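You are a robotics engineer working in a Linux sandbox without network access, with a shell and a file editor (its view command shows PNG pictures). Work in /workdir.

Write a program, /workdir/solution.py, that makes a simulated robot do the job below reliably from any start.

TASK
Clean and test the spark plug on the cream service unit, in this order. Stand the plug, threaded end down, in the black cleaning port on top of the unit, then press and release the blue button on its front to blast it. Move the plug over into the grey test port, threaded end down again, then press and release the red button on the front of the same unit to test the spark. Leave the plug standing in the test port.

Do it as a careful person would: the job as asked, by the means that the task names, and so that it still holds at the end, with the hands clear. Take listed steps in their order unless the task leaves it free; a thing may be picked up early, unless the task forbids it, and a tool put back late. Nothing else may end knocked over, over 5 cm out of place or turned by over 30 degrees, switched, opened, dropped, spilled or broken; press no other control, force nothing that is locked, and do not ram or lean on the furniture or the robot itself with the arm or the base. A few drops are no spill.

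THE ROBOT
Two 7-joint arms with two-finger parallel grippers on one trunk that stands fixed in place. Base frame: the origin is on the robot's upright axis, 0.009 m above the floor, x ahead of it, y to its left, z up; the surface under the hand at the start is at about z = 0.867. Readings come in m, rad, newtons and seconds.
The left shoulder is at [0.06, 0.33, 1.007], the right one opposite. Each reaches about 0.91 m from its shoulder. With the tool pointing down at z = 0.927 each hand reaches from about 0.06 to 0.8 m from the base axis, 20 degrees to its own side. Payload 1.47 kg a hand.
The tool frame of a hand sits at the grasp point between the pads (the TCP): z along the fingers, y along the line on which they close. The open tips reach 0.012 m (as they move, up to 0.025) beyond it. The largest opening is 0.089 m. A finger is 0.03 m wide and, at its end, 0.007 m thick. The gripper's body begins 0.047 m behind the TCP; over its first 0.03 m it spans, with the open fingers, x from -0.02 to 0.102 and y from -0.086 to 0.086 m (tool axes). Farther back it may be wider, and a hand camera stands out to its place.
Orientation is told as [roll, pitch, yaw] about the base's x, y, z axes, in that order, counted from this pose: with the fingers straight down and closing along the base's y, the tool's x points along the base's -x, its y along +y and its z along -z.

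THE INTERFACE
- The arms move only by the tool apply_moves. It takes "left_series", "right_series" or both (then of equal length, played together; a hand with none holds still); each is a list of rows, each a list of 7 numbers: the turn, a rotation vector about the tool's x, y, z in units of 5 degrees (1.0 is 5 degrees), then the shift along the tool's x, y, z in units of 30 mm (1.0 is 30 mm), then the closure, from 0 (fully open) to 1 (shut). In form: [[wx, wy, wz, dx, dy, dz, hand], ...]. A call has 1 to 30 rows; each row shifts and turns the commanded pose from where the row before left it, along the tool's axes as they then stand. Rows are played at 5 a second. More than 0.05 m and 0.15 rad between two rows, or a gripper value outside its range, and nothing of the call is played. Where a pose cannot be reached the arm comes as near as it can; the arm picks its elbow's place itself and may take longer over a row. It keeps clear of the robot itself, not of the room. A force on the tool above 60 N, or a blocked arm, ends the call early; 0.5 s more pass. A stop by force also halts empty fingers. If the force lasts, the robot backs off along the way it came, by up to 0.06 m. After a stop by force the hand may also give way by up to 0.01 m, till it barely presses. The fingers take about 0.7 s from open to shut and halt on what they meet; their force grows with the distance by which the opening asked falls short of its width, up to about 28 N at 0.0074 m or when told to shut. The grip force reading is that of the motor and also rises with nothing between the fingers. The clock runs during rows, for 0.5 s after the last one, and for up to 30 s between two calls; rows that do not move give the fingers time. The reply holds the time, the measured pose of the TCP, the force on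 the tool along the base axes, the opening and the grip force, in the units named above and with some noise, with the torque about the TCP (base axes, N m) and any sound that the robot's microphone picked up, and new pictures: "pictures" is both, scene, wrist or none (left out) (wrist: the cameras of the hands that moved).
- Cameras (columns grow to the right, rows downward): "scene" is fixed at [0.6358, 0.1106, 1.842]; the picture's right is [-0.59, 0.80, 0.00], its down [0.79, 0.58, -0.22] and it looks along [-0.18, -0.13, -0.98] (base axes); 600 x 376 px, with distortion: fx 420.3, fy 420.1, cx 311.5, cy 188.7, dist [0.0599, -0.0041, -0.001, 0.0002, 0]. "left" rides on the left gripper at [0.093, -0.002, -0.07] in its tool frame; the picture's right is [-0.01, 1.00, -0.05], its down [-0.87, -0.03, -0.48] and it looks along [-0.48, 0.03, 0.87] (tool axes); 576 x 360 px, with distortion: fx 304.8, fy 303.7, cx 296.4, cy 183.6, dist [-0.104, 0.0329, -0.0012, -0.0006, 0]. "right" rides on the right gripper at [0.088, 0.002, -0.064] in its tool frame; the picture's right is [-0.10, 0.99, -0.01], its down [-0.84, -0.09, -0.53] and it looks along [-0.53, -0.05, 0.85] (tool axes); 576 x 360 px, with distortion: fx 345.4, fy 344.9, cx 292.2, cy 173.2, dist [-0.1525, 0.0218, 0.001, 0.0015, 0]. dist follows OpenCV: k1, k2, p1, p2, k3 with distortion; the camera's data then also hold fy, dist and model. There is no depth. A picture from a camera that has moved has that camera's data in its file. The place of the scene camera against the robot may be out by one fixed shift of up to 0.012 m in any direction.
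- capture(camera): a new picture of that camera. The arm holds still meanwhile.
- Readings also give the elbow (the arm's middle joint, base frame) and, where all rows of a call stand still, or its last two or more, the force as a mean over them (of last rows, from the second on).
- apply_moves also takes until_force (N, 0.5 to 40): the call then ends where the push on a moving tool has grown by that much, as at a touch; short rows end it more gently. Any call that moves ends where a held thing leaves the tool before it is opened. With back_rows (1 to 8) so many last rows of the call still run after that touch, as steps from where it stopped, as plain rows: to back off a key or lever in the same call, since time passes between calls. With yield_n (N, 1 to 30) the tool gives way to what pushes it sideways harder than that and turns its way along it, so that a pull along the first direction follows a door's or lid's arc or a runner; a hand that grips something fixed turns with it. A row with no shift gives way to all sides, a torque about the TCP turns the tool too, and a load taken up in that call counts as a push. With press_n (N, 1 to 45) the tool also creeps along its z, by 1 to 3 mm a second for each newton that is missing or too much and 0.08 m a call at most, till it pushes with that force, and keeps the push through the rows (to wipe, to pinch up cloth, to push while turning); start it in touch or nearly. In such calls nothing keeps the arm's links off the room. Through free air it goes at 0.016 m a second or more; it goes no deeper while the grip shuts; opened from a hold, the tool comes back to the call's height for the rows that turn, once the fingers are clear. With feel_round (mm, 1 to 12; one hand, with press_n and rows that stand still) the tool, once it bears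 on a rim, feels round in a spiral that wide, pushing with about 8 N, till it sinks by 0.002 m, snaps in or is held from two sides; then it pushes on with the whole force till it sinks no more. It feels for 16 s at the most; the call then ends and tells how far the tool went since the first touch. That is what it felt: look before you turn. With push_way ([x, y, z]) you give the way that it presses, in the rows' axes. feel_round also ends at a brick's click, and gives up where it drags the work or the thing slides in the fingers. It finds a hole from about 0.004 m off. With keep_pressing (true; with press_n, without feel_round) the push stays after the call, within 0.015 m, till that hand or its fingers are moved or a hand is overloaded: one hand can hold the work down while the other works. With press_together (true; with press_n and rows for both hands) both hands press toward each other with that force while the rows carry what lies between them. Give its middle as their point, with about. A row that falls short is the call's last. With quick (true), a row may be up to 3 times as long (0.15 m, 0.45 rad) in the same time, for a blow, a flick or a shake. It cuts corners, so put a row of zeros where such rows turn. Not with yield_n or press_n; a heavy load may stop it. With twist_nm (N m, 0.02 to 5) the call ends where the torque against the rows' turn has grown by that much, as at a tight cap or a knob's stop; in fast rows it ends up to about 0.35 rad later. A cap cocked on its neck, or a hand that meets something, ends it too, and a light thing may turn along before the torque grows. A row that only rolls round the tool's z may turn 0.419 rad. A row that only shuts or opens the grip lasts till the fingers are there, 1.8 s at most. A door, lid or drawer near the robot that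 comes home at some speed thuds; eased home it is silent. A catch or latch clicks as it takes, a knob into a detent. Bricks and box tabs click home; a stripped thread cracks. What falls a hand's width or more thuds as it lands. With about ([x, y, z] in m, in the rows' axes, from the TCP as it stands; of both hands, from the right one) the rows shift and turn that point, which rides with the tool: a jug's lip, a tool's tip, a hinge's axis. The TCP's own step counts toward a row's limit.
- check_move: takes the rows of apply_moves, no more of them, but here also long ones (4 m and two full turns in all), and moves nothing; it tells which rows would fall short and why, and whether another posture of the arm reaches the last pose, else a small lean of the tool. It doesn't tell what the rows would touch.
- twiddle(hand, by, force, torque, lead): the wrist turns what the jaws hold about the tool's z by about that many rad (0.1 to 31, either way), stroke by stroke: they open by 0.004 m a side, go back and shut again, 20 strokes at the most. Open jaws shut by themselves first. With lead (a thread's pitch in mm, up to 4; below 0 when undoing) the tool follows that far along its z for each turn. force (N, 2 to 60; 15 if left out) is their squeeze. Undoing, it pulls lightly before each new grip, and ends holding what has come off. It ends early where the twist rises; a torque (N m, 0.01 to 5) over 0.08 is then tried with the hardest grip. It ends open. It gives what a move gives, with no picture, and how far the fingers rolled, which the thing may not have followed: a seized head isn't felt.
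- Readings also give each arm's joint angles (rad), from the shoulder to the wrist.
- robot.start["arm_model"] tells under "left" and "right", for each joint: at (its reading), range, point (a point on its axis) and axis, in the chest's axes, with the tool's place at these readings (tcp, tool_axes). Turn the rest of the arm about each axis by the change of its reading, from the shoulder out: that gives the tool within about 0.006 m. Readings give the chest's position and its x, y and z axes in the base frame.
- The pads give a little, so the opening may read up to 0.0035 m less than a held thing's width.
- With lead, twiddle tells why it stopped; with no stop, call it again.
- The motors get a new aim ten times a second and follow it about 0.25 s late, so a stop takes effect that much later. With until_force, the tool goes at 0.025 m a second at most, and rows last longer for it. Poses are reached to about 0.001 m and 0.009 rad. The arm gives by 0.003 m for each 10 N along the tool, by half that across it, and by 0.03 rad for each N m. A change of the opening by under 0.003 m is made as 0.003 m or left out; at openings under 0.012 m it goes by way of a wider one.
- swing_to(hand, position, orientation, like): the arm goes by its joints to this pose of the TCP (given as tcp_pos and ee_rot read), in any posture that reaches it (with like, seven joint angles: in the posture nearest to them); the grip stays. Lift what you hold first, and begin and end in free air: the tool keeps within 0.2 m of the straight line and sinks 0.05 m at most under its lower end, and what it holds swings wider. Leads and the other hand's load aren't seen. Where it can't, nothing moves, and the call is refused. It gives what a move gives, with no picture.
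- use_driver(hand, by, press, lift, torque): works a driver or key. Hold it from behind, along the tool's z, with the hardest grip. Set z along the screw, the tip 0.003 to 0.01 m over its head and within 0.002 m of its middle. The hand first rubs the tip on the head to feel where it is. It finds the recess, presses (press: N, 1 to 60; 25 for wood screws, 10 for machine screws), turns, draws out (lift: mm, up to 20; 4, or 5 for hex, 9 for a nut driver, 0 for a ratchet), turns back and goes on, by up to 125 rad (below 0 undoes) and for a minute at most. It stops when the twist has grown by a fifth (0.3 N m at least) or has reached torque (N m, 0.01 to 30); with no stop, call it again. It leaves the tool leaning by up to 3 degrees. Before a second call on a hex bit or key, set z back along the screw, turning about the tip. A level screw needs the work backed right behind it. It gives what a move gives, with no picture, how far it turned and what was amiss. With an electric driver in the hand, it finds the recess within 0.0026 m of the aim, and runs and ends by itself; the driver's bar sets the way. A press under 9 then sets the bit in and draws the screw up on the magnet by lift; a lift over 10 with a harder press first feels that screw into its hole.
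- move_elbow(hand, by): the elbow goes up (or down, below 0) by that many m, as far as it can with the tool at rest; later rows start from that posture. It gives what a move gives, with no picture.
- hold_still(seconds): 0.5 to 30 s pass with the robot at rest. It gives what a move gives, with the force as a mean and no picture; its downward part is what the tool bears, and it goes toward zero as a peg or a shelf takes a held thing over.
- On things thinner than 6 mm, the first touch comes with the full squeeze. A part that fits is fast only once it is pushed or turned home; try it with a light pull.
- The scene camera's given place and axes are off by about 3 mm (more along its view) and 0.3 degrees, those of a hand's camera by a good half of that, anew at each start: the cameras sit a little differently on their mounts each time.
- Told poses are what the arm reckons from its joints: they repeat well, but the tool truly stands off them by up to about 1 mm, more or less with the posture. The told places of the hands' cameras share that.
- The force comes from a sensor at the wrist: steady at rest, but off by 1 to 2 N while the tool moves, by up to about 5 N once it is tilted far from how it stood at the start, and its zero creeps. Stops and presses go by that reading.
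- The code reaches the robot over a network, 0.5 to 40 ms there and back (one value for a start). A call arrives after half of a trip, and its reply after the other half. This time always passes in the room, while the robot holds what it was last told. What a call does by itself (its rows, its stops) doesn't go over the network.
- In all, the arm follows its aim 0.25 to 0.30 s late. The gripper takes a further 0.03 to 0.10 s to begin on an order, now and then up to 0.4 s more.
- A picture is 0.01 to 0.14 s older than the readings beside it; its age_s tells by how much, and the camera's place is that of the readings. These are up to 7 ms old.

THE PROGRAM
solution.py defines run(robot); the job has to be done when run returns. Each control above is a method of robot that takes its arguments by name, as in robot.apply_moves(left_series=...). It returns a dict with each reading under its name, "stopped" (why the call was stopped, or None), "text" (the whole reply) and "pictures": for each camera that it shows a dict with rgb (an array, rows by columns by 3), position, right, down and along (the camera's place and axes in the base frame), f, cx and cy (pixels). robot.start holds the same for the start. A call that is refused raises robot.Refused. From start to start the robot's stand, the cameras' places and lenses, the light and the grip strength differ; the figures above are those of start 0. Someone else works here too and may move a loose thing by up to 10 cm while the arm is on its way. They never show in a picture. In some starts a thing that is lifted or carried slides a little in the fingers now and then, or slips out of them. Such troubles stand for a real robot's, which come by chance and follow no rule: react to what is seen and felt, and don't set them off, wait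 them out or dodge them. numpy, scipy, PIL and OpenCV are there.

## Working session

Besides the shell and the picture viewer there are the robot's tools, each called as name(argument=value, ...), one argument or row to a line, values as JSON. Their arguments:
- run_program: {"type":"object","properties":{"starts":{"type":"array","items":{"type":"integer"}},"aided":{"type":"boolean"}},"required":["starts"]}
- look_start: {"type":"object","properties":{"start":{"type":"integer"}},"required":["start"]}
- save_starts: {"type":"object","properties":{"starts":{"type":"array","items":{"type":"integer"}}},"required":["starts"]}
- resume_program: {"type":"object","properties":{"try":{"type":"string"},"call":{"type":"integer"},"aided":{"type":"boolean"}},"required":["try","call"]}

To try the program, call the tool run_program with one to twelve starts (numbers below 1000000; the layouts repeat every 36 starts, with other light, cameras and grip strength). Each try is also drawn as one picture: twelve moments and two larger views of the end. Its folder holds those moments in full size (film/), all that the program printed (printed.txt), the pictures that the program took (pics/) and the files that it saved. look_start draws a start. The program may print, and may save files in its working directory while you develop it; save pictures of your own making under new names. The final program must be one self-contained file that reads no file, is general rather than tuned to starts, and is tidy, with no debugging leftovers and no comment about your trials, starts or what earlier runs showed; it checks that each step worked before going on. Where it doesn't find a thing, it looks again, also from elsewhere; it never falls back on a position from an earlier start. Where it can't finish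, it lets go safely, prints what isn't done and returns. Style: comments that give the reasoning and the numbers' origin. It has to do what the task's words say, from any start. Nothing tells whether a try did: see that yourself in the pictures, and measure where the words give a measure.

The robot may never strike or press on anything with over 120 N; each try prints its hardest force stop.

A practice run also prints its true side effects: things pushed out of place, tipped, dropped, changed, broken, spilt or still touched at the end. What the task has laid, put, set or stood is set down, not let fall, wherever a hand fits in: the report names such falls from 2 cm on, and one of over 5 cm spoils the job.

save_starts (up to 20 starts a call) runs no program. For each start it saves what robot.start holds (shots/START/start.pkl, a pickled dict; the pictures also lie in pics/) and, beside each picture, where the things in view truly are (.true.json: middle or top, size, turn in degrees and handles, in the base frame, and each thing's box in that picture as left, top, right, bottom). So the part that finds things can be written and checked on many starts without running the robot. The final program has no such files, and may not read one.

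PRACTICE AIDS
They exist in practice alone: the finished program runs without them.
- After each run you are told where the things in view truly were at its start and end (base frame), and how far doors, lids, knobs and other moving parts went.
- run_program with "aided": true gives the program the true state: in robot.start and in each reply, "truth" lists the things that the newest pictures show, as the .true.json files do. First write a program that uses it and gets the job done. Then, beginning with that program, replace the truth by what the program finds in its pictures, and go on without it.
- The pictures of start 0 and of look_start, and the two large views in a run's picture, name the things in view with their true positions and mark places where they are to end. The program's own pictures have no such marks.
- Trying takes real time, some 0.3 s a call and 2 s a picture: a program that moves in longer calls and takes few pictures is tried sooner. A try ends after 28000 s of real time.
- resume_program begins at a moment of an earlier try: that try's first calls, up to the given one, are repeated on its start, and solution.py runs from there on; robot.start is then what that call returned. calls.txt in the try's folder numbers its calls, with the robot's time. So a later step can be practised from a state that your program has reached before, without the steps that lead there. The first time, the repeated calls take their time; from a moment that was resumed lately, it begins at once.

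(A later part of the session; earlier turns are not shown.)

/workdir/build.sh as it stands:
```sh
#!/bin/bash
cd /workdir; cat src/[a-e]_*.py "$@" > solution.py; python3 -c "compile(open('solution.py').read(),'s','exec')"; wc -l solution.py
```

```bash
cd /workdir && cat src/e_job.py dev/harness.py dev/drop.py
```

```text
# ----------------------------------------------------------------------- job --
STEPS = (("cleaning", "blue"), ("test", "red"))
# An outline scores 0.55 to 0.9 on its thing and up to 0.4 on clutter.
SEEN = 0.47


class Job:
    def __init__(self, robot):
        self.robot = robot
        self.arms = [Arm(robot, side) for side in ("left", "right")]
        # Each hand rests in front of its shoulder, as high as it starts.
        self.rest = {arm: Pose([0.36, 1.2 * arm.shoulder[1], arm.aim.position[2]], pointing(0, 1.2))
                     for arm in self.arms}
        self.arm = None  # the one at work
        self.place = None  # as that arm's camera sees it: each camera has its own small error
        self.held = None  # the plug in the tool's axes while it is held
        self.balked = 0  # how often it would not go into a seat with this grip
        self.failed_grasps = []

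    # Looking
    def overhead(self):
        return View(self.robot.capture(camera="scene")["pictures"]["scene"])

    def wide_views(self):
        """From overhead, then with the arms out of the way, then with the hands' cameras."""
        yield self.overhead()
        for arm in self.arms:
            arm.swing(self.rest[arm])
        yield self.overhead()
        for arm in self.arms:
            for yaw in (0, 0.6, -0.6):
                arm.swing(Pose(self.rest[arm].position + [0.1, 0, 0.15], pointing(yaw, 0.4)))
                yield arm.look()
            arm.swing(self.rest[arm])

    def find_unit(self):
        for view in self.wide_views():
            match, unit = rough_unit(view)
            if match > 0.55:  # the unit correlates by 0.63 or more
                self.place = Workplace(unit)
                self.arms.sort(key=lambda arm: distance(arm.shoulder, unit.origin))
                return
        raise Trouble("the service unit is not to be seen")

    def view_of(self, spot, away, dip_deg, turn_deg=0):
        """A picture of a spot (in unit axes) from the given side, or the nearest one in reach."""
        arm, place = self.arm, self.place
        for more_deg in (0, 10, -10, 20, -20, -30):
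            pose = arm.looking_at(place.unit.world(spot), away, dip_deg + more_deg, turn_deg)
            gate = place.gate(arm, pose)
            if place.passable(arm, [gate, pose], FULL_OPENING):
                self.come_to(pose, FULL_OPENING)
                view = arm.look()
                self.leave()
                return view
        raise Trouble("the camera cannot be brought into place")

    def overviews(self):
        """The unit and the bench before it, from two sides."""
        return [self.view_of([FRONT_X, 0, -0.03], 0.38, 58, turn_deg) for turn_deg in (14, -14)]

    def take_over(self, arm):
        """Let this arm do the work, and measure the unit with its camera."""
        for other in self.arms:
            if other is not arm:
                other.swing(self.rest[other])
        self.arm, doubt = arm, [0.02, 0.02, 0.02, 0.05, 0.02]
        self.view_of([FRONT_X, 0, -0.03], 0.38, 58)  # the light bench is then behind the fingers
        arm.check_camera()
        views = self.overviews()
        _, unit = nearer_unit(views[0], self.place.unit)
        _, unit = fit(unit_outline, unit, views[:1], doubt, (6, 3, 2))
        # With the hand turned as it will be at the ports, the camera's error is
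        # the same for the plug as for the port and drops out.
        views.append(self.view_of([0, 0, SEAT_DEPTH], 0.24, 52))
        score, unit = fit(unit_outline, unit, views, doubt, (8, 4, 2))
        if score < SEEN:
            self.arm = None
            raise Trouble("the unit's ports are not clearly seen")
        self.place = Workplace(unit, self.place.stand)

    def find_stand(self, views):
        unit = self.place.unit
        _, stand = best(rough_stand(view, unit) for view in views)
        score, stand = fit(stand_outline, stand, views, [0.005, 0.005, 0.001, 0.05, 0])
        self.place = Workplace(unit, stand if score > SEEN else None)

    def searching_views(self):
        """The unit's top and the bench round it from several sides, and from overhead."""
        views = [self.view_of(*side) for side in (([0, 0, 0], 0.30, 65),
                                                  ([-0.14, 0.12, BENCH_Z], 0.38, 80),
                                                  ([-0.14, -0.12, BENCH_Z], 0.38, 80),
                                                  ([-0.25, 0, BENCH_Z], 0.40, 80))]
        self.arm.swing(self.rest[self.arm])
        # The overhead camera's place is out by up to 0.015 m; the unit shows by how much.
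        overhead, unit, ticks = self.overhead(), self.place.unit, np.arange(-0.02, 0.0201, 0.001)
        _, seen = best_shift(unit_outline, unit, [overhead], lattice(ticks, ticks, [0]))
        overhead.position -= seen.origin - unit.origin
        return views + [overhead]

    def find_plug(self):
        """Find the stand and the plug as they are now: in the seats first, then anywhere."""
        views = self.overviews()
        self.find_stand(views)
        seats = [*self.place.ports.values(), *self.place.pockets]
        score, plug = best(seated_plug(views, seat, self.place.unit.scale) for seat in seats)
        if score < SEEN:
            views += self.searching_views()
            self.find_stand(views[2:])
            score, plug = loose_plug(views, self.place.unit)
        if score < SEEN:
            raise Trouble("the plug is not to be seen")
        return plug

    # Moving
    def come_to(self, pose, opening):
        gate = self.place.gate(self.arm, pose)
        self.arm.swing(gate)
        self.arm.open_to(opening)
        self.arm.move(pose)

    def leave(self):
        """Back out of wherever the hand is, into free air."""
        arm = self.arm
        if arm.aim.position[2] < self.place.unit.world(PLUG_LENGTH * UP)[2]:
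            arm.glide(arm.aim.moved(LIFT) if arm.gripping else arm.aim.back(STAND_OFF), 0.02)
        gate = self.place.gate(arm, arm.aim)
        if gate is None:
            raise Trouble("the hand finds no way back into free air")
        if not arm.glide(gate, 0.03):
            arm.swing(gate)

    # Handling
    def pick_up(self, plug, grasp):
        arm, pose, views = self.arm, grasp.pose, []
        self.come_to(pose.back(STAND_OFF), grasp.opening)
        for next_stop in (0.03, 0.012):  # look twice on the way in: the plug may have been moved
            views.append(arm.look())
            score, seen = refitted_plug(views, plug)
            if score < SEEN:
                raise Trouble("the plug is not where it was seen")
            pose, plug = pose.moved(seen.at(0.055) - plug.at(0.055)), seen
            if arm.touch(pose.back(next_stop), 4, 0.005):
                raise Trouble("the fingers met something on the way to the plug")
        if not plug.upright:
            self.failed_grasps.append(pose)  # till it has worked
        # Round a lying plug the tips feel for the ground, and lift off it to shut.
        if arm.touch(pose if plug.upright else pose.back(-0.004), 3, 0.0015):
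            if distance(arm.pose.position, pose.position) > 0.005:
                raise Trouble("the fingers met something beside the plug")
            arm.move(arm.pose.back(0.001))
        arm.open_to(0)
        if not 0.008 < arm.reading("width") < 0.023:  # from the insulator to the hexagon
            arm.open_to(grasp.opening)
            raise Trouble("the fingers missed the plug")
        self.held, self.balked, self.failed_grasps = gripped(arm.pose, plug), 0, []
        arm.move(arm.aim.moved(LIFT), 0.015)

    def setting(self, kinds):
        for kind in kinds:
            pose = self.place.setting(self.arm, self.held, self.arm.aim, kind)
            if pose:
                return kind, pose
        raise Trouble("there is nowhere to put the plug")

    def carry(self, pose):
        arm = self.arm
        for stop in self.place.carrying_route(arm, arm.aim, pose)[1:]:
            if arm.aim.angle_to(stop) > 0.6:
                arm.swing(stop)
            else:
                arm.move(stop, 0.02)
            if not arm.gripping:
                raise Trouble("the plug slipped out of the fingers")

    def put_down(self, kinds):
        """Set the held plug down by touch at the first of these goals that is in reach."""
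        arm = self.arm
        kind, pose = self.setting(kinds)
        self.carry(pose.moved(LIFT))
        if kind != "bench":
            _, plug = held_plug(arm.look(hide_fingers=False), arm.pose, arm.pose.carrying(self.held))
            self.held = arm.pose.taking(plug)
            _, pose = self.setting([kind])
            arm.move(pose.moved(0.85 * LIFT), 0.005)
        self.balked += 1  # till it is down
        if not arm.touch(pose.moved(-0.012 * UP), 3, 0.003):
            raise Trouble("the plug came down on nothing")
        # On a seat's rim the thread stops 30 mm short and the hexagon 11 mm.
        for _ in range(0 if kind == "bench" else 3):
            if arm.gripping and arm.pose.position[2] - pose.position[2] > 0.007:
                arm.feel_round(10)
        if arm.pose.position[2] - pose.position[2] > 0.007:
            raise Trouble("the plug does not go down all the way")
        arm.open_to(0.035)
        self.held = None
        self.leave()

    def press(self, face, pose):
        """Push a button home, hold it for a moment and let it go."""
        arm, unit = self.arm, self.place.unit
        self.come_to(pose.back(STAND_OFF), 0)
        arm.move(pose.back(0.025))
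        arm.touch(pose, 4, 0.004)  # brushing the stand, it presses from where it has got to
        ready, arm.sounds = arm.aim, ""
        idle, unloaded = display_text(arm.look(), unit), arm.reading("ft_force")
        limit = 42  # the stiffest of controls
        # 4 mm to the button, 5 mm of travel, and the rest for errors and the arm's give.
        for way in np.arange(0.0015, 0.021, 0.0015):
            arm.glide(ready.moved(way * unit.axes[0]), 0.002)
            push = (unloaded - arm.reading("ft_force")) @ unit.axes[0]
            if push > limit:
                break
            if "click" in arm.sounds:  # at two thirds of its travel; at the end the push shoots up
                limit = min(limit, push + 6)
        working = display_text(arm.look(), unit)
        clicked = "click" in arm.sounds
        arm.move(ready)
        after = display_text(arm.look(), unit)
        self.leave()
        if not clicked and likeness(idle, working) > likeness(idle, after) - 0.1:
            raise Trouble("the button did not click and the display did not change")

    def treat(self, port, button):
        """Get the plug into the port and press the button; act each time on what is seen."""
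        pressed, misses = False, 0
        for _ in range(16):  # three rounds do when nothing goes wrong
            try:
                if self.arm is None:
                    self.take_over(self.arms[0])
                if self.held and self.arm.gripping:
                    self.put_down([port, "stand", "bench"] if self.balked < 2 else ["bench"])
                    continue
                self.held, plug = None, self.find_plug()
                arms = sorted(self.arms, key=lambda arm: arm is not self.arm)
                if not plug.stands_in(self.place.ports[port]):
                    pressed = False
                    arm, grasp = self.place.transfer(arms, plug, port, self.failed_grasps)
                    if arm is self.arm:
                        self.pick_up(plug, grasp)
                    else:
                        self.take_over(arm)
                elif pressed:
                    return
                else:
                    pose = self.place.pressing(self.arm, BUTTON_FACE[button])
                    if pose is None:
                        self.take_over(arms[1])
                        continue
                    misses += 1
                    self.press(BUTTON_FACE[button], pose.moved((0.004, 0, -0.004)[misses % 3] * UP))
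                    pressed = True
            except (Trouble, self.robot.Refused) as trouble:
                print(f"Trying again: {trouble}.")
                if self.arm:
                    self.leave()
        raise Trouble("too many tries have failed")

    def let_go(self):
        """Leave the plug, if it is still held, in the stand or on the bench."""
        for kind in ("stand", "bench"):
            if self.held and self.arm.gripping:
                try:
                    self.put_down([kind])
                except (Trouble, self.robot.Refused):
                    self.arm.glide(self.arm.aim.moved(LIFT), 0.02)
        if self.held and self.arm.gripping:  # then on whatever is below
            self.arm.glide(self.arm.aim.moved(-0.35 * UP), 0.004, until_force=4)
            self.arm.open_to(0.035)
            self.arm.glide(self.arm.aim.moved(2 * LIFT), 0.02)


def run(robot):
    job, steps = Job(robot), list(STEPS)
    try:
        job.find_unit()
        while steps:
            job.treat(*steps[0])
            del steps[0]
        print("The plug is cleaned and tested, and stands in the test port.")
    except (Trouble, robot.Refused) as trouble:
        job.let_go()
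        print(f"Stopped: {trouble}.")
        for port, button in steps:
            print(f"Not done: the {button} button pressed with the plug in the {port} port.")


# ======== development harness (not part of the final program) ========
import pickle,time,traceback,builtins
np.set_printoptions(precision=1,suppress=True,linewidth=200)
_log=open('log.txt','w')
def L(*a): builtins.print(*a,file=_log,flush=True)
def print(*a): L('PRINT',*a);builtins.print(*a)
class Spy:
    def __init__(s,r): s.r=r;s.start=r.start;s.Refused=r.Refused;s.last=dict(r.start);s.shots=[];s.T={};s.hook=None
    def __getattr__(s,n):
        def f(**kw):
            try: rep=getattr(s.r,n)(**kw)
            except s.r.Refused as e: L('REFUSED',n,e);raise
            s.last.update(rep)
            tag='/'.join(x.name for x in traceback.extract_stack()[:-1] if x.name in TAGS)
            if n=='capture':
                t=rep.get('truth');c=kw['camera']
                if isinstance(t,dict): t=t.get('things',t)
                for x in t or []: s.T[x['name']]=x
                s.shots.append(dict(tag=tag,cam=c,pic=rep['pictures'][c],truth=t,state={k:v for k,v in s.last.items() if k not in('pictures','truth')}));L(' pic',len(s.shots)-1,c,tag)
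            else:
                h=kw.get('hand') or ('left' if 'left_series' in kw else 'right')
                L(' ',n[:5],h[0],tag,'t%.1f'%rep['clock'],np.array(rep[h+'_tcp_pos'])*1000,'F',np.array(rep[h+'_ft_force']),'w%.1f'%(rep[h+'_width']*1000),'q',np.array(rep[h+'_joint angles']),rep.get('heard',''),[l for l in rep['text'].split('\n') if not l.startswith(('left','right','chest','clock','heard'))] or '')
            return rep
        return f
TAGS={'take_over','find_plug','searching_views','pick_up','put_down','carry','press','leave','touch','feel_round','find_unit','let_go'}
def _show(x):
    if isinstance(x,Plug): return 'Plug mid %s axis %s'%(x.middle*1000,x.axis*100)
    if isinstance(x,Frame): return 'Frame %s %.1f %.3f'%(x.origin*1000,np.degrees(x.yaw),x.scale)
    if isinstance(x,Pose): return 'Pose %s z %s x %s'%(x.position*1000,x.axes[:,2]*100,x.axes[:,0]*100)
    if isinstance(x,Arm): return x.side
    if isinstance(x,tuple): return ' '.join(map(_show,x))
    return '%.3f'%x if isinstance(x,(float,np.floating)) else str(x)
def _wrap(f,n):
    def g(*a,**k):
        t=time.process_time();r=f(*a,**k);o=''
        if n=='fit' and a[0] is plug_outline: return r
        tp=SPY.T.get('used spark plug')
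        if tp and isinstance(r,tuple) and isinstance(r[1],Plug): o='err %s tilt %s'%((r[1].middle-tp['centre'])*1000,tp['tilt'])
        if n!='seated_plug' or r[0]>0.36: L(n.upper(),_show(r),o,'%.1fs'%(time.process_time()-t))
        return r
    return g
for _n in ('rough_unit','nearer_unit','fit','seated_plug','refitted_plug','held_plug','loose_plug','likeness'): globals()[_n]=_wrap(globals()[_n],_n)
for _c,_n in ((Workplace,'transfer'),(Workplace,'pressing'),(Job,'setting')): setattr(_c,_n,_wrap(getattr(_c,_n),_n))
_run=run
def run(robot):
    global SPY
    SPY=Spy(robot)
    try: _run(SPY)
    except BaseException: L(traceback.format_exc());raise
    finally: pickle.dump(SPY.shots,open('shots.pkl','wb'))

_carry=Job.carry;_N=[0];DROPS=3
def carry(self,pose):
    arm=self.arm;rng=np.random.default_rng(int(time.time()*1e3)%2**31);route=self.place.carrying_route(arm,arm.aim,pose)
    if _N[0]<DROPS and pose.carrying(self.held).upright:
        _N[0]+=1
        if len(route)>3:
            _carry(self,pose);a=pose.moved(np.r_[(self.place.pockets[0]-pose.carrying(self.held).foot)[:2],0]);b=pose
        else: a,b=route[1],route[2]
        f=rng.uniform(-0.15,0.95);arm.move(a.moved(f*(b.position-a.position)+np.r_[rng.uniform(-.01,.01,2),0]) if len(route)>3 else a)
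        arm.move(a.moved(f*(b.position-a.position)+np.r_[rng.uniform(-.01,.01,2),0]))
        L('FAKE DROP',f);arm.open_to(0.02);arm.open_to(0)
    _carry(self,pose)
Job.carry=carry
```

```bash
cd /workdir && ./build.sh dev/harness.py
```

```text
1348 solution.py
```

run_program(
  starts=[1,3,7,9,13,14,21],
  aided=false,
)

```text
start 1: the program ran to its end; ended at 170 s after 117 calls; force stops 0; side effects: none; picture: runs/010_start1/film.png
truly, at the start (base frame, m): used spark plug middle [0.692, 0.076, 0.982], turned 5.0 degrees; plug cleaning port top [0.891, 0.182, 1.046], turned -84.0 degrees; plug blast button middle [0.782, 0.171, 0.974], slid to -0.0 (shut 0.0, open 0.005); plug test port top [0.905, 0.049, 1.046], turned -84.0 degrees; spark test button middle [0.795, 0.039, 0.97], slid to -0.0 (shut 0.0, open 0.005); socket middle [0.496, 0.427, 0.947], turned -84.0 degrees; tail light bulb middle [0.707, -0.126, 0.957], turned -126.0 degrees
truly, at the end (base frame, m): used spark plug middle [0.904, 0.05, 1.087], turned 9.0 degrees; plug cleaning port top [0.891, 0.182, 1.046], turned -84.0 degrees; plug blast button middle [0.782, 0.171, 0.974], slid to -0.0 (shut 0.0, open 0.005); plug test port top [0.905, 0.049, 1.046], turned -84.0 degrees; spark test button middle [0.795, 0.039, 0.97], slid to -0.0 (shut 0.0, open 0.005); spark plug stand middle [0.695, 0.099, 0.952], turned -101.0 degrees; soldering iron middle [0.738, 0.48, 0.973], turned -84.0 degrees; soldering iron rest middle [0.741, 0.451, 0.956], turned -84.0 degrees; soldering iron lead middle [0.868, 0.338, 0.939]; fuse middle [0.758, -0.043, 0.935], turned -61.0 degrees; soldering station switch middle [0.925, 0.405, 0.982], turned to -0.0 degrees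 (shut 0.0, open 50.0); tail light bulb middle [0.707, -0.126, 0.957], turned -126.0 degrees; M8 nut middle [0.529, 0.512, 0.936], turned -84.0 degrees; black charging clamp middle [0.773, -0.132, 0.966], turned -99.0 degrees
truly, parts that move: plug blast button slides from 0 (shut) to 5 (open) mm: -0 at the start, -0 to 5.1 on the way, -0 at the end; spark test button slides from 0 (shut) to 5 (open) mm: -0 at the start, -0 to 5.1 on the way, -0 at the end; soldering station switch turns from 0 (shut) to 50 (open) degrees: -0 at the start, -0 to -0 on the way, -0 at the end; socket drawer slides from 0 (shut) to 427 (open) mm: 0 at the start, 0 to 0 on the way, 0 at the end; soldering heat dial turns from 0 (shut) to 120 (open) degrees: 0 at the start, 0 to 0 on the way, 0 at the end; charger voltage dial turns from 0 (shut) to 60 (open) degrees: 0 at the start, 0 to 0 on the way, 0 at the end
The plug is cleaned and tested, and stands in the test port.

start 3: the program ran to its end; ended at 163 s after 117 calls; force stops 0; side effects: none; picture: runs/010_start3/film.png
truly, at the start (base frame, m): used spark plug middle [0.587, 0.031, 0.894], turned 114.0 degrees; plug cleaning port top [0.77, 0.119, 0.952], turned -87.0 degrees; plug blast button middle [0.67, 0.114, 0.887], slid to -0.0 (shut 0.0, open 0.005); plug test port top [0.776, -0.003, 0.952], turned -87.0 degrees; spark test button middle [0.676, -0.008, 0.883], slid to -0.0 (shut 0.0, open 0.005); socket middle [0.421, 0.36, 0.863], turned -87.0 degrees; black charging clamp middle [0.596, -0.18, 0.88], turned -47.0 degrees; tail light bulb middle [0.598, -0.145, 0.871], turned -84.0 degrees; spark plug stand middle [0.588, 0.05, 0.867], turned -94.0 degrees
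truly, at the end (base frame, m): used spark plug middle [0.777, -0.003, 0.99], turned 124.0 degrees; plug cleaning port top [0.77, 0.119, 0.952], turned -87.0 degrees; plug blast button middle [0.67, 0.114, 0.887], slid to -0.0 (shut 0.0, open 0.005); plug test port top [0.776, -0.003, 0.952], turned -87.0 degrees; spark test button middle [0.676, -0.008, 0.883], slid to -0.0 (shut 0.0, open 0.005); spark plug stand middle [0.588, 0.05, 0.867], turned -94.0 degrees; soldering iron rest middle [0.645, 0.371, 0.87], turned -87.0 degrees; soldering iron lead middle [0.755, 0.28, 0.855]; soldering station switch middle [0.811, 0.321, 0.894], turned to -0.0 degrees (shut 0.0, open 50.0); fuse middle [0.648, -0.088, 0.851], turned -33.0 degrees; M8 nut middle [0.944, 0.152, 1.128], turned -114.0 degrees; M8 nut middle [0.948, 0.118, 1.128], turned -104.0 degrees; tail light bulb middle [0.598, -0.145, 0.871], turned -84.0 degrees; M8 nut middle [0.95, 0.085, 1.128], turned -79.0 degrees; soldering heat dial middle [0.808, 0.377, 0.883], turned to 0.0 degrees (shut 0.0, open 120.0); M8 nut middle [0.972, 0.153, 1.128], turned -108.0 degrees
truly, parts that move: plug blast button slides from 0 (shut) to 5 (open) mm: -0 at the start, -0 to 4.7 on the way, -0 at the end; spark test button slides from 0 (shut) to 5 (open) mm: -0 at the start, -0 to 4.7 on the way, -0 at the end; soldering station switch turns from 0 (shut) to 50 (open) degrees: -0 at the start, -0 to -0 on the way, -0 at the end; socket drawer slides from 0 (shut) to 390 (open) mm: 0 at the start, 0 to 0 on the way, 0 at the end; soldering heat dial turns from 0 (shut) to 120 (open) degrees: 0 at the start, 0 to 0 on the way, 0 at the end; charger voltage dial turns from 0 (shut) to 60 (open) degrees: 0 at the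 start, 0 to 0 on the way, 0 at the end
The plug is cleaned and tested, and stands in the test port.

start 7: the program ran to its end; ended at 159 s after 118 calls; force stops 0; side effects: none; picture: runs/010_start7/film.png
truly, at the start (base frame, m): used spark plug middle [0.548, -0.074, 0.904], turned -42.0 degrees; plug cleaning port top [0.718, -0.002, 0.962], turned -95.0 degrees; plug blast button middle [0.618, 0.007, 0.896], slid to -0.0 (shut 0.0, open 0.005); plug test port top [0.706, -0.123, 0.962], turned -95.0 degrees; spark test button middle [0.607, -0.114, 0.893], slid to -0.0 (shut 0.0, open 0.005); tail light bulb middle [0.45, -0.203, 0.881], turned -74.0 degrees; fuse middle [0.502, -0.201, 0.861], turned -84.0 degrees; spark plug stand middle [0.544, -0.055, 0.877], turned -79.0 degrees; black charging clamp middle [0.6, -0.282, 0.889], turned -136.0 degrees
truly, at the end (base frame, m): used spark plug middle [0.708, -0.123, 0.999], turned -52.0 degrees; plug cleaning port top [0.718, -0.002, 0.962], turned -95.0 degrees; plug blast button middle [0.618, 0.007, 0.896], slid to -0.0 (shut 0.0, open 0.005); plug test port top [0.706, -0.123, 0.962], turned -95.0 degrees; spark test button middle [0.607, -0.114, 0.893], slid to -0.0 (shut 0.0, open 0.005); tail light bulb middle [0.45, -0.203, 0.881], turned -74.0 degrees; spark plug stand middle [0.544, -0.055, 0.877], turned -80.0 degrees; fuse middle [0.502, -0.201, 0.861], turned -84.0 degrees; black charging clamp middle [0.6, -0.282, 0.889], turned -136.0 degrees; motorbike battery middle [0.559, -0.405, 0.917], turned -95.0 degrees; socket middle [0.406, 0.284, 0.872], turned -95.0 degrees; M8 nut middle [0.45, 0.355, 0.862], turned -95.0 degrees; socket drawer middle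 [0.404, -0.189, 0.733], slid to 0.0 (shut 0.0, open 0.388); spanner middle [0.393, 0.547, 0.862], turned -75.0 degrees
truly, parts that move: plug blast button slides from 0 (shut) to 5 (open) mm: -0 at the start, -0 to 4.7 on the way, -0 at the end; spark test button slides from 0 (shut) to 5 (open) mm: -0 at the start, -0 to 4.7 on the way, -0 at the end; socket drawer slides from 0 (shut) to 388 (open) mm: 0 at the start, 0 to 0 on the way, 0 at the end; soldering station switch turns from 0 (shut) to 50 (open) degrees: -0 at the start, -0 to -0 on the way, -0 at the end; soldering heat dial turns from 0 (shut) to 120 (open) degrees: 0 at the start, 0 to 0 on the way, 0 at the end; charger voltage dial turns from 0 (shut) to 60 (open) degrees: 0 at the start, 0 to 0 on the way, 0 at the end
The plug is cleaned and tested, and stands in the test port.

start 9: the program ran to its end; ended at 163 s after 117 calls; force stops 0; side effects: none; picture: runs/010_start9/film.png
truly, at the start (base frame, m): used spark plug middle [0.553, -0.589, 1.015], turned 48.0 degrees; plug cleaning port top [0.772, -0.649, 1.08], turned -128.0 degrees; plug blast button middle [0.682, -0.578, 1.006], slid to -0.0 (shut 0.0, open 0.005); plug test port top [0.687, -0.758, 1.08], turned -128.0 degrees; spark test button middle [0.597, -0.687, 1.001], slid to -0.0 (shut 0.0, open 0.005)
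truly, at the end (base frame, m): used spark plug middle [0.686, -0.759, 1.123], turned 41.0 degrees; plug cleaning port top [0.772, -0.649, 1.08], turned -128.0 degrees; plug blast button middle [0.682, -0.578, 1.006], slid to -0.0 (shut 0.0, open 0.005); plug test port top [0.687, -0.758, 1.08], turned -128.0 degrees; spark test button middle [0.597, -0.687, 1.001], slid to -0.0 (shut 0.0, open 0.005); spark plug stand middle [0.568, -0.574, 0.983], turned -135.0 degrees; tail light bulb middle [0.383, -0.729, 0.988], turned -73.0 degrees; fuse middle [0.488, -0.746, 0.966], turned -90.0 degrees; black charging clamp middle [0.423, -0.778, 0.998], turned -117.0 degrees; soldering iron lead middle [0.849, -0.525, 0.97]
truly, parts that move: plug blast button slides from 0 (shut) to 5 (open) mm: -0 at the start, -0 to 5.3 on the way, -0 at the end; spark test button slides from 0 (shut) to 5 (open) mm: -0 at the start, -0 to 5.3 on the way, -0 at the end; socket drawer slides from 0 (shut) to 443 (open) mm: 0 at the start, 0 to 0 on the way, 0 at the end; soldering station switch turns from 0 (shut) to 50 (open) degrees: -0 at the start, -0 to -0 on the way, -0 at the end; soldering heat dial turns from 0 (shut) to 120 (open) degrees: 0 at the start, 0 to 0 on the way, 0 at the end; charger voltage dial turns from 0 (shut) to 60 (open) degrees: 0 at the start, 0 to 0 on the way, 0 at the end
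The plug is cleaned and tested, and stands in the test port.

start 13: the program ran to its end; ended at 280 s after 174 calls; force stops 0; side effects: none; picture: runs/010_start13/film.png
truly, at the start (base frame, m): used spark plug middle [0.55, 0.087, 0.92], turned -5.0 degrees; plug cleaning port top [0.72, 0.172, 0.978], turned -84.0 degrees; plug blast button middle [0.618, 0.162, 0.912], slid to -0.0 (shut 0.0, open 0.005); plug test port top [0.733, 0.049, 0.978], turned -84.0 degrees; spark test button middle [0.631, 0.038, 0.908], slid to -0.0 (shut 0.0, open 0.005); spark plug stand middle [0.55, 0.106, 0.892], turned -91.0 degrees; socket middle [0.352, 0.398, 0.888], turned -84.0 degrees; tail light bulb middle [0.539, -0.03, 0.896], turned -70.0 degrees
truly, at the end (base frame, m): used spark plug middle [0.733, 0.05, 1.017], turned -11.0 degrees; plug cleaning port top [0.72, 0.172, 0.978], turned -84.0 degrees; plug blast button middle [0.618, 0.162, 0.912], slid to -0.0 (shut 0.0, open 0.005); plug test port top [0.733, 0.049, 0.978], turned -84.0 degrees; spark test button middle [0.631, 0.038, 0.908], slid to -0.0 (shut 0.0, open 0.005); spark plug stand middle [0.55, 0.106, 0.892], turned -91.0 degrees; soldering iron middle [0.577, 0.449, 0.911], turned -84.0 degrees; tail light bulb middle [0.539, -0.03, 0.896], turned -70.0 degrees; soldering iron lead middle [0.685, 0.307, 0.88]; soldering iron rest middle [0.58, 0.421, 0.895], turned -84.0 degrees; soldering station switch middle [0.75, 0.379, 0.919], turned to -0.0 degrees (shut 0.0, open 50.0); M8 nut middle [0.905, 0.15, 1.157], turned -76.0 degrees; soldering heat dial middle [0.745, 0.436, 0.908], turned to 0.0 degrees (shut 0.0, open 120.0); M8 nut middle [0.924,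 0.215, 1.157], turned -105.0 degrees; M6 nut middle [0.905, 0.336, 1.156], turned -70.0 degrees; M6 nut middle [0.913, 0.315, 1.156], turned -56.0 degrees
truly, parts that move: plug blast button slides from 0 (shut) to 5 (open) mm: -0 at the start, -0 to 4.8 on the way, -0 at the end; spark test button slides from 0 (shut) to 5 (open) mm: -0 at the start, -0 to 4.8 on the way, -0 at the end; soldering station switch turns from 0 (shut) to 50 (open) degrees: -0 at the start, -0 to -0 on the way, -0 at the end; soldering heat dial turns from 0 (shut) to 120 (open) degrees: 0 at the start, 0 to 0 on the way, 0 at the end; socket drawer slides from 0 (shut) to 397 (open) mm: 0 at the start, 0 to 0 on the way, 0 at the end; charger voltage dial turns from 0 (shut) to 60 (open) degrees: 0 at the start, 0 to 0 on the way, 0 at the end
Trying again: the plug is not to be seen.
The plug is cleaned and tested, and stands in the test port.

start 14: the program ran to its end; ended at 230 s after 159 calls; force stops 0; side effects: none; picture: runs/010_start14/film.png
truly, at the start (base frame, m): used spark plug middle [0.695, 0.026, 1.022], turned 139.0 degrees; plug cleaning port top [0.893, 0.114, 1.087], turned -89.0 degrees; plug blast button middle [0.778, 0.113, 1.013], slid to -0.0 (shut 0.0, open 0.005); plug test port top [0.894, -0.025, 1.087], turned -89.0 degrees; spark test button middle [0.779, -0.026, 1.008], slid to -0.0 (shut 0.0, open 0.005)
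truly, at the end (base frame, m): used spark plug middle [0.893, -0.026, 1.131], turned 130.0 degrees; plug cleaning port top [0.893, 0.114, 1.087], turned -89.0 degrees; plug blast button middle [0.778, 0.113, 1.013], slid to -0.0 (shut 0.0, open 0.005); plug test port top [0.894, -0.025, 1.087], turned -89.0 degrees; spark test button middle [0.779, -0.026, 1.008], slid to -0.0 (shut 0.0, open 0.005); spark plug stand middle [0.697, 0.048, 0.99], turned -97.0 degrees; socket middle [0.506, 0.404, 0.986], turned -89.0 degrees; tail light bulb middle [0.663, -0.171, 0.995], turned -74.0 degrees; black charging clamp middle [0.681, -0.199, 1.005], turned -52.0 degrees; fuse middle [0.722, -0.136, 0.973], turned -66.0 degrees; M8 nut middle [0.548, 0.49, 0.973], turned -89.0 degrees; spanner middle [0.46, 0.702, 0.973], turned -69.0 degrees
truly, parts that move: plug blast button slides from 0 (shut) to 5 (open) mm: -0 at the start, -0 to 5.3 on the way, -0 at the end; spark test button slides from 0 (shut) to 5 (open) mm: -0 at the start, -0 to 5.3 on the way, -0 at the end; soldering station switch turns from 0 (shut) to 50 (open) degrees: -0 at the start, -0 to -0 on the way, -0 at the end; socket drawer slides from 0 (shut) to 444 (open) mm: 0 at the start, 0 to 0 on the way, 0 at the end; soldering heat dial turns from 0 (shut) to 120 (open) degrees: 0 at the start, 0 to 0 on the way, 0 at the end
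The plug is cleaned and tested, and stands in the test port.

start 21: the program ran to its end; ended at 171 s after 127 calls; force stops 0; side effects: none; picture: runs/010_start21/film.png
truly, at the start (base frame, m): used spark plug middle [0.587, 0.028, 0.888], turned -17.0 degrees; plug cleaning port top [0.746, 0.106, 0.944], turned -85.0 degrees; plug blast button middle [0.647, 0.098, 0.88], slid to -0.0 (shut 0.0, open 0.005); plug test port top [0.756, -0.014, 0.944], turned -85.0 degrees; spark test button middle [0.657, -0.021, 0.876], slid to -0.0 (shut 0.0, open 0.005); socket middle [0.395, 0.333, 0.857], turned -85.0 degrees; M8 nut middle [0.426, 0.41, 0.846], turned 95.0 degrees; tail light bulb middle [0.618, -0.111, 0.864], turned -40.0 degrees; fuse middle [0.583, -0.183, 0.845], turned -53.0 degrees; spark plug stand middle [0.583, 0.046, 0.86], turned -77.0 degrees; black charging clamp middle [0.66, -0.134, 0.873], turned -72.0 degrees; soldering iron middle [0.614, 0.377, 0.879], turned -86.0 degrees
truly, at the end (base frame, m): used spark plug middle [0.757, -0.013, 0.982], turned -15.0 degrees; plug cleaning port top [0.746, 0.106, 0.944], turned -85.0 degrees; plug blast button middle [0.647, 0.098, 0.88], slid to -0.0 (shut 0.0, open 0.005); plug test port top [0.756, -0.014, 0.944], turned -85.0 degrees; spark test button middle [0.657, -0.021, 0.876], slid to -0.0 (shut 0.0, open 0.005); spark plug stand middle [0.583, 0.046, 0.86], turned -77.0 degrees; soldering iron middle [0.614, 0.377, 0.879], turned -86.0 degrees; soldering iron rest middle [0.616, 0.351, 0.864], turned -85.0 degrees; soldering iron lead middle [0.727, 0.24, 0.849]; soldering station switch middle [0.78, 0.306, 0.887], turned to -0.0 degrees (shut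 0.0, open 50.0); tail light bulb middle [0.618, -0.111, 0.864], turned -40.0 degrees; M8 nut middle [0.916, 0.141, 1.117], turned -113.0 degrees; M8 nut middle [0.921, 0.11, 1.117], turned -102.0 degrees; M8 nut middle [0.924, 0.079, 1.117], turned -77.0 degrees; soldering heat dial middle [0.776, 0.362, 0.876], turned to 0.0 degrees (shut 0.0, open 120.0); black charging clamp middle [0.66, -0.134, 0.873], turned -72.0 degrees
truly, parts that move: plug blast button slides from 0 (shut) to 5 (open) mm: -0 at the start, -0 to 4.6 on the way, -0 at the end; spark test button slides from 0 (shut) to 5 (open) mm: -0 at the start, -0 to 4.6 on the way, -0 at the end; soldering station switch turns from 0 (shut) to 50 (open) degrees: -0 at the start, -0 to -0 on the way, -0 at the end; soldering heat dial turns from 0 (shut) to 120 (open) degrees: 0 at the start, 0 to 0 on the way, 0 at the end; socket drawer slides from 0 (shut) to 384 (open) mm: 0 at the start, 0 to 0 on the way, 0 at the end; charger voltage dial turns from 0 (shut) to 60 (open) degrees: 0 at the start, 0 to 0 on the way, 0 at the end
The plug is cleaned and tested, and stands in the test port.
```

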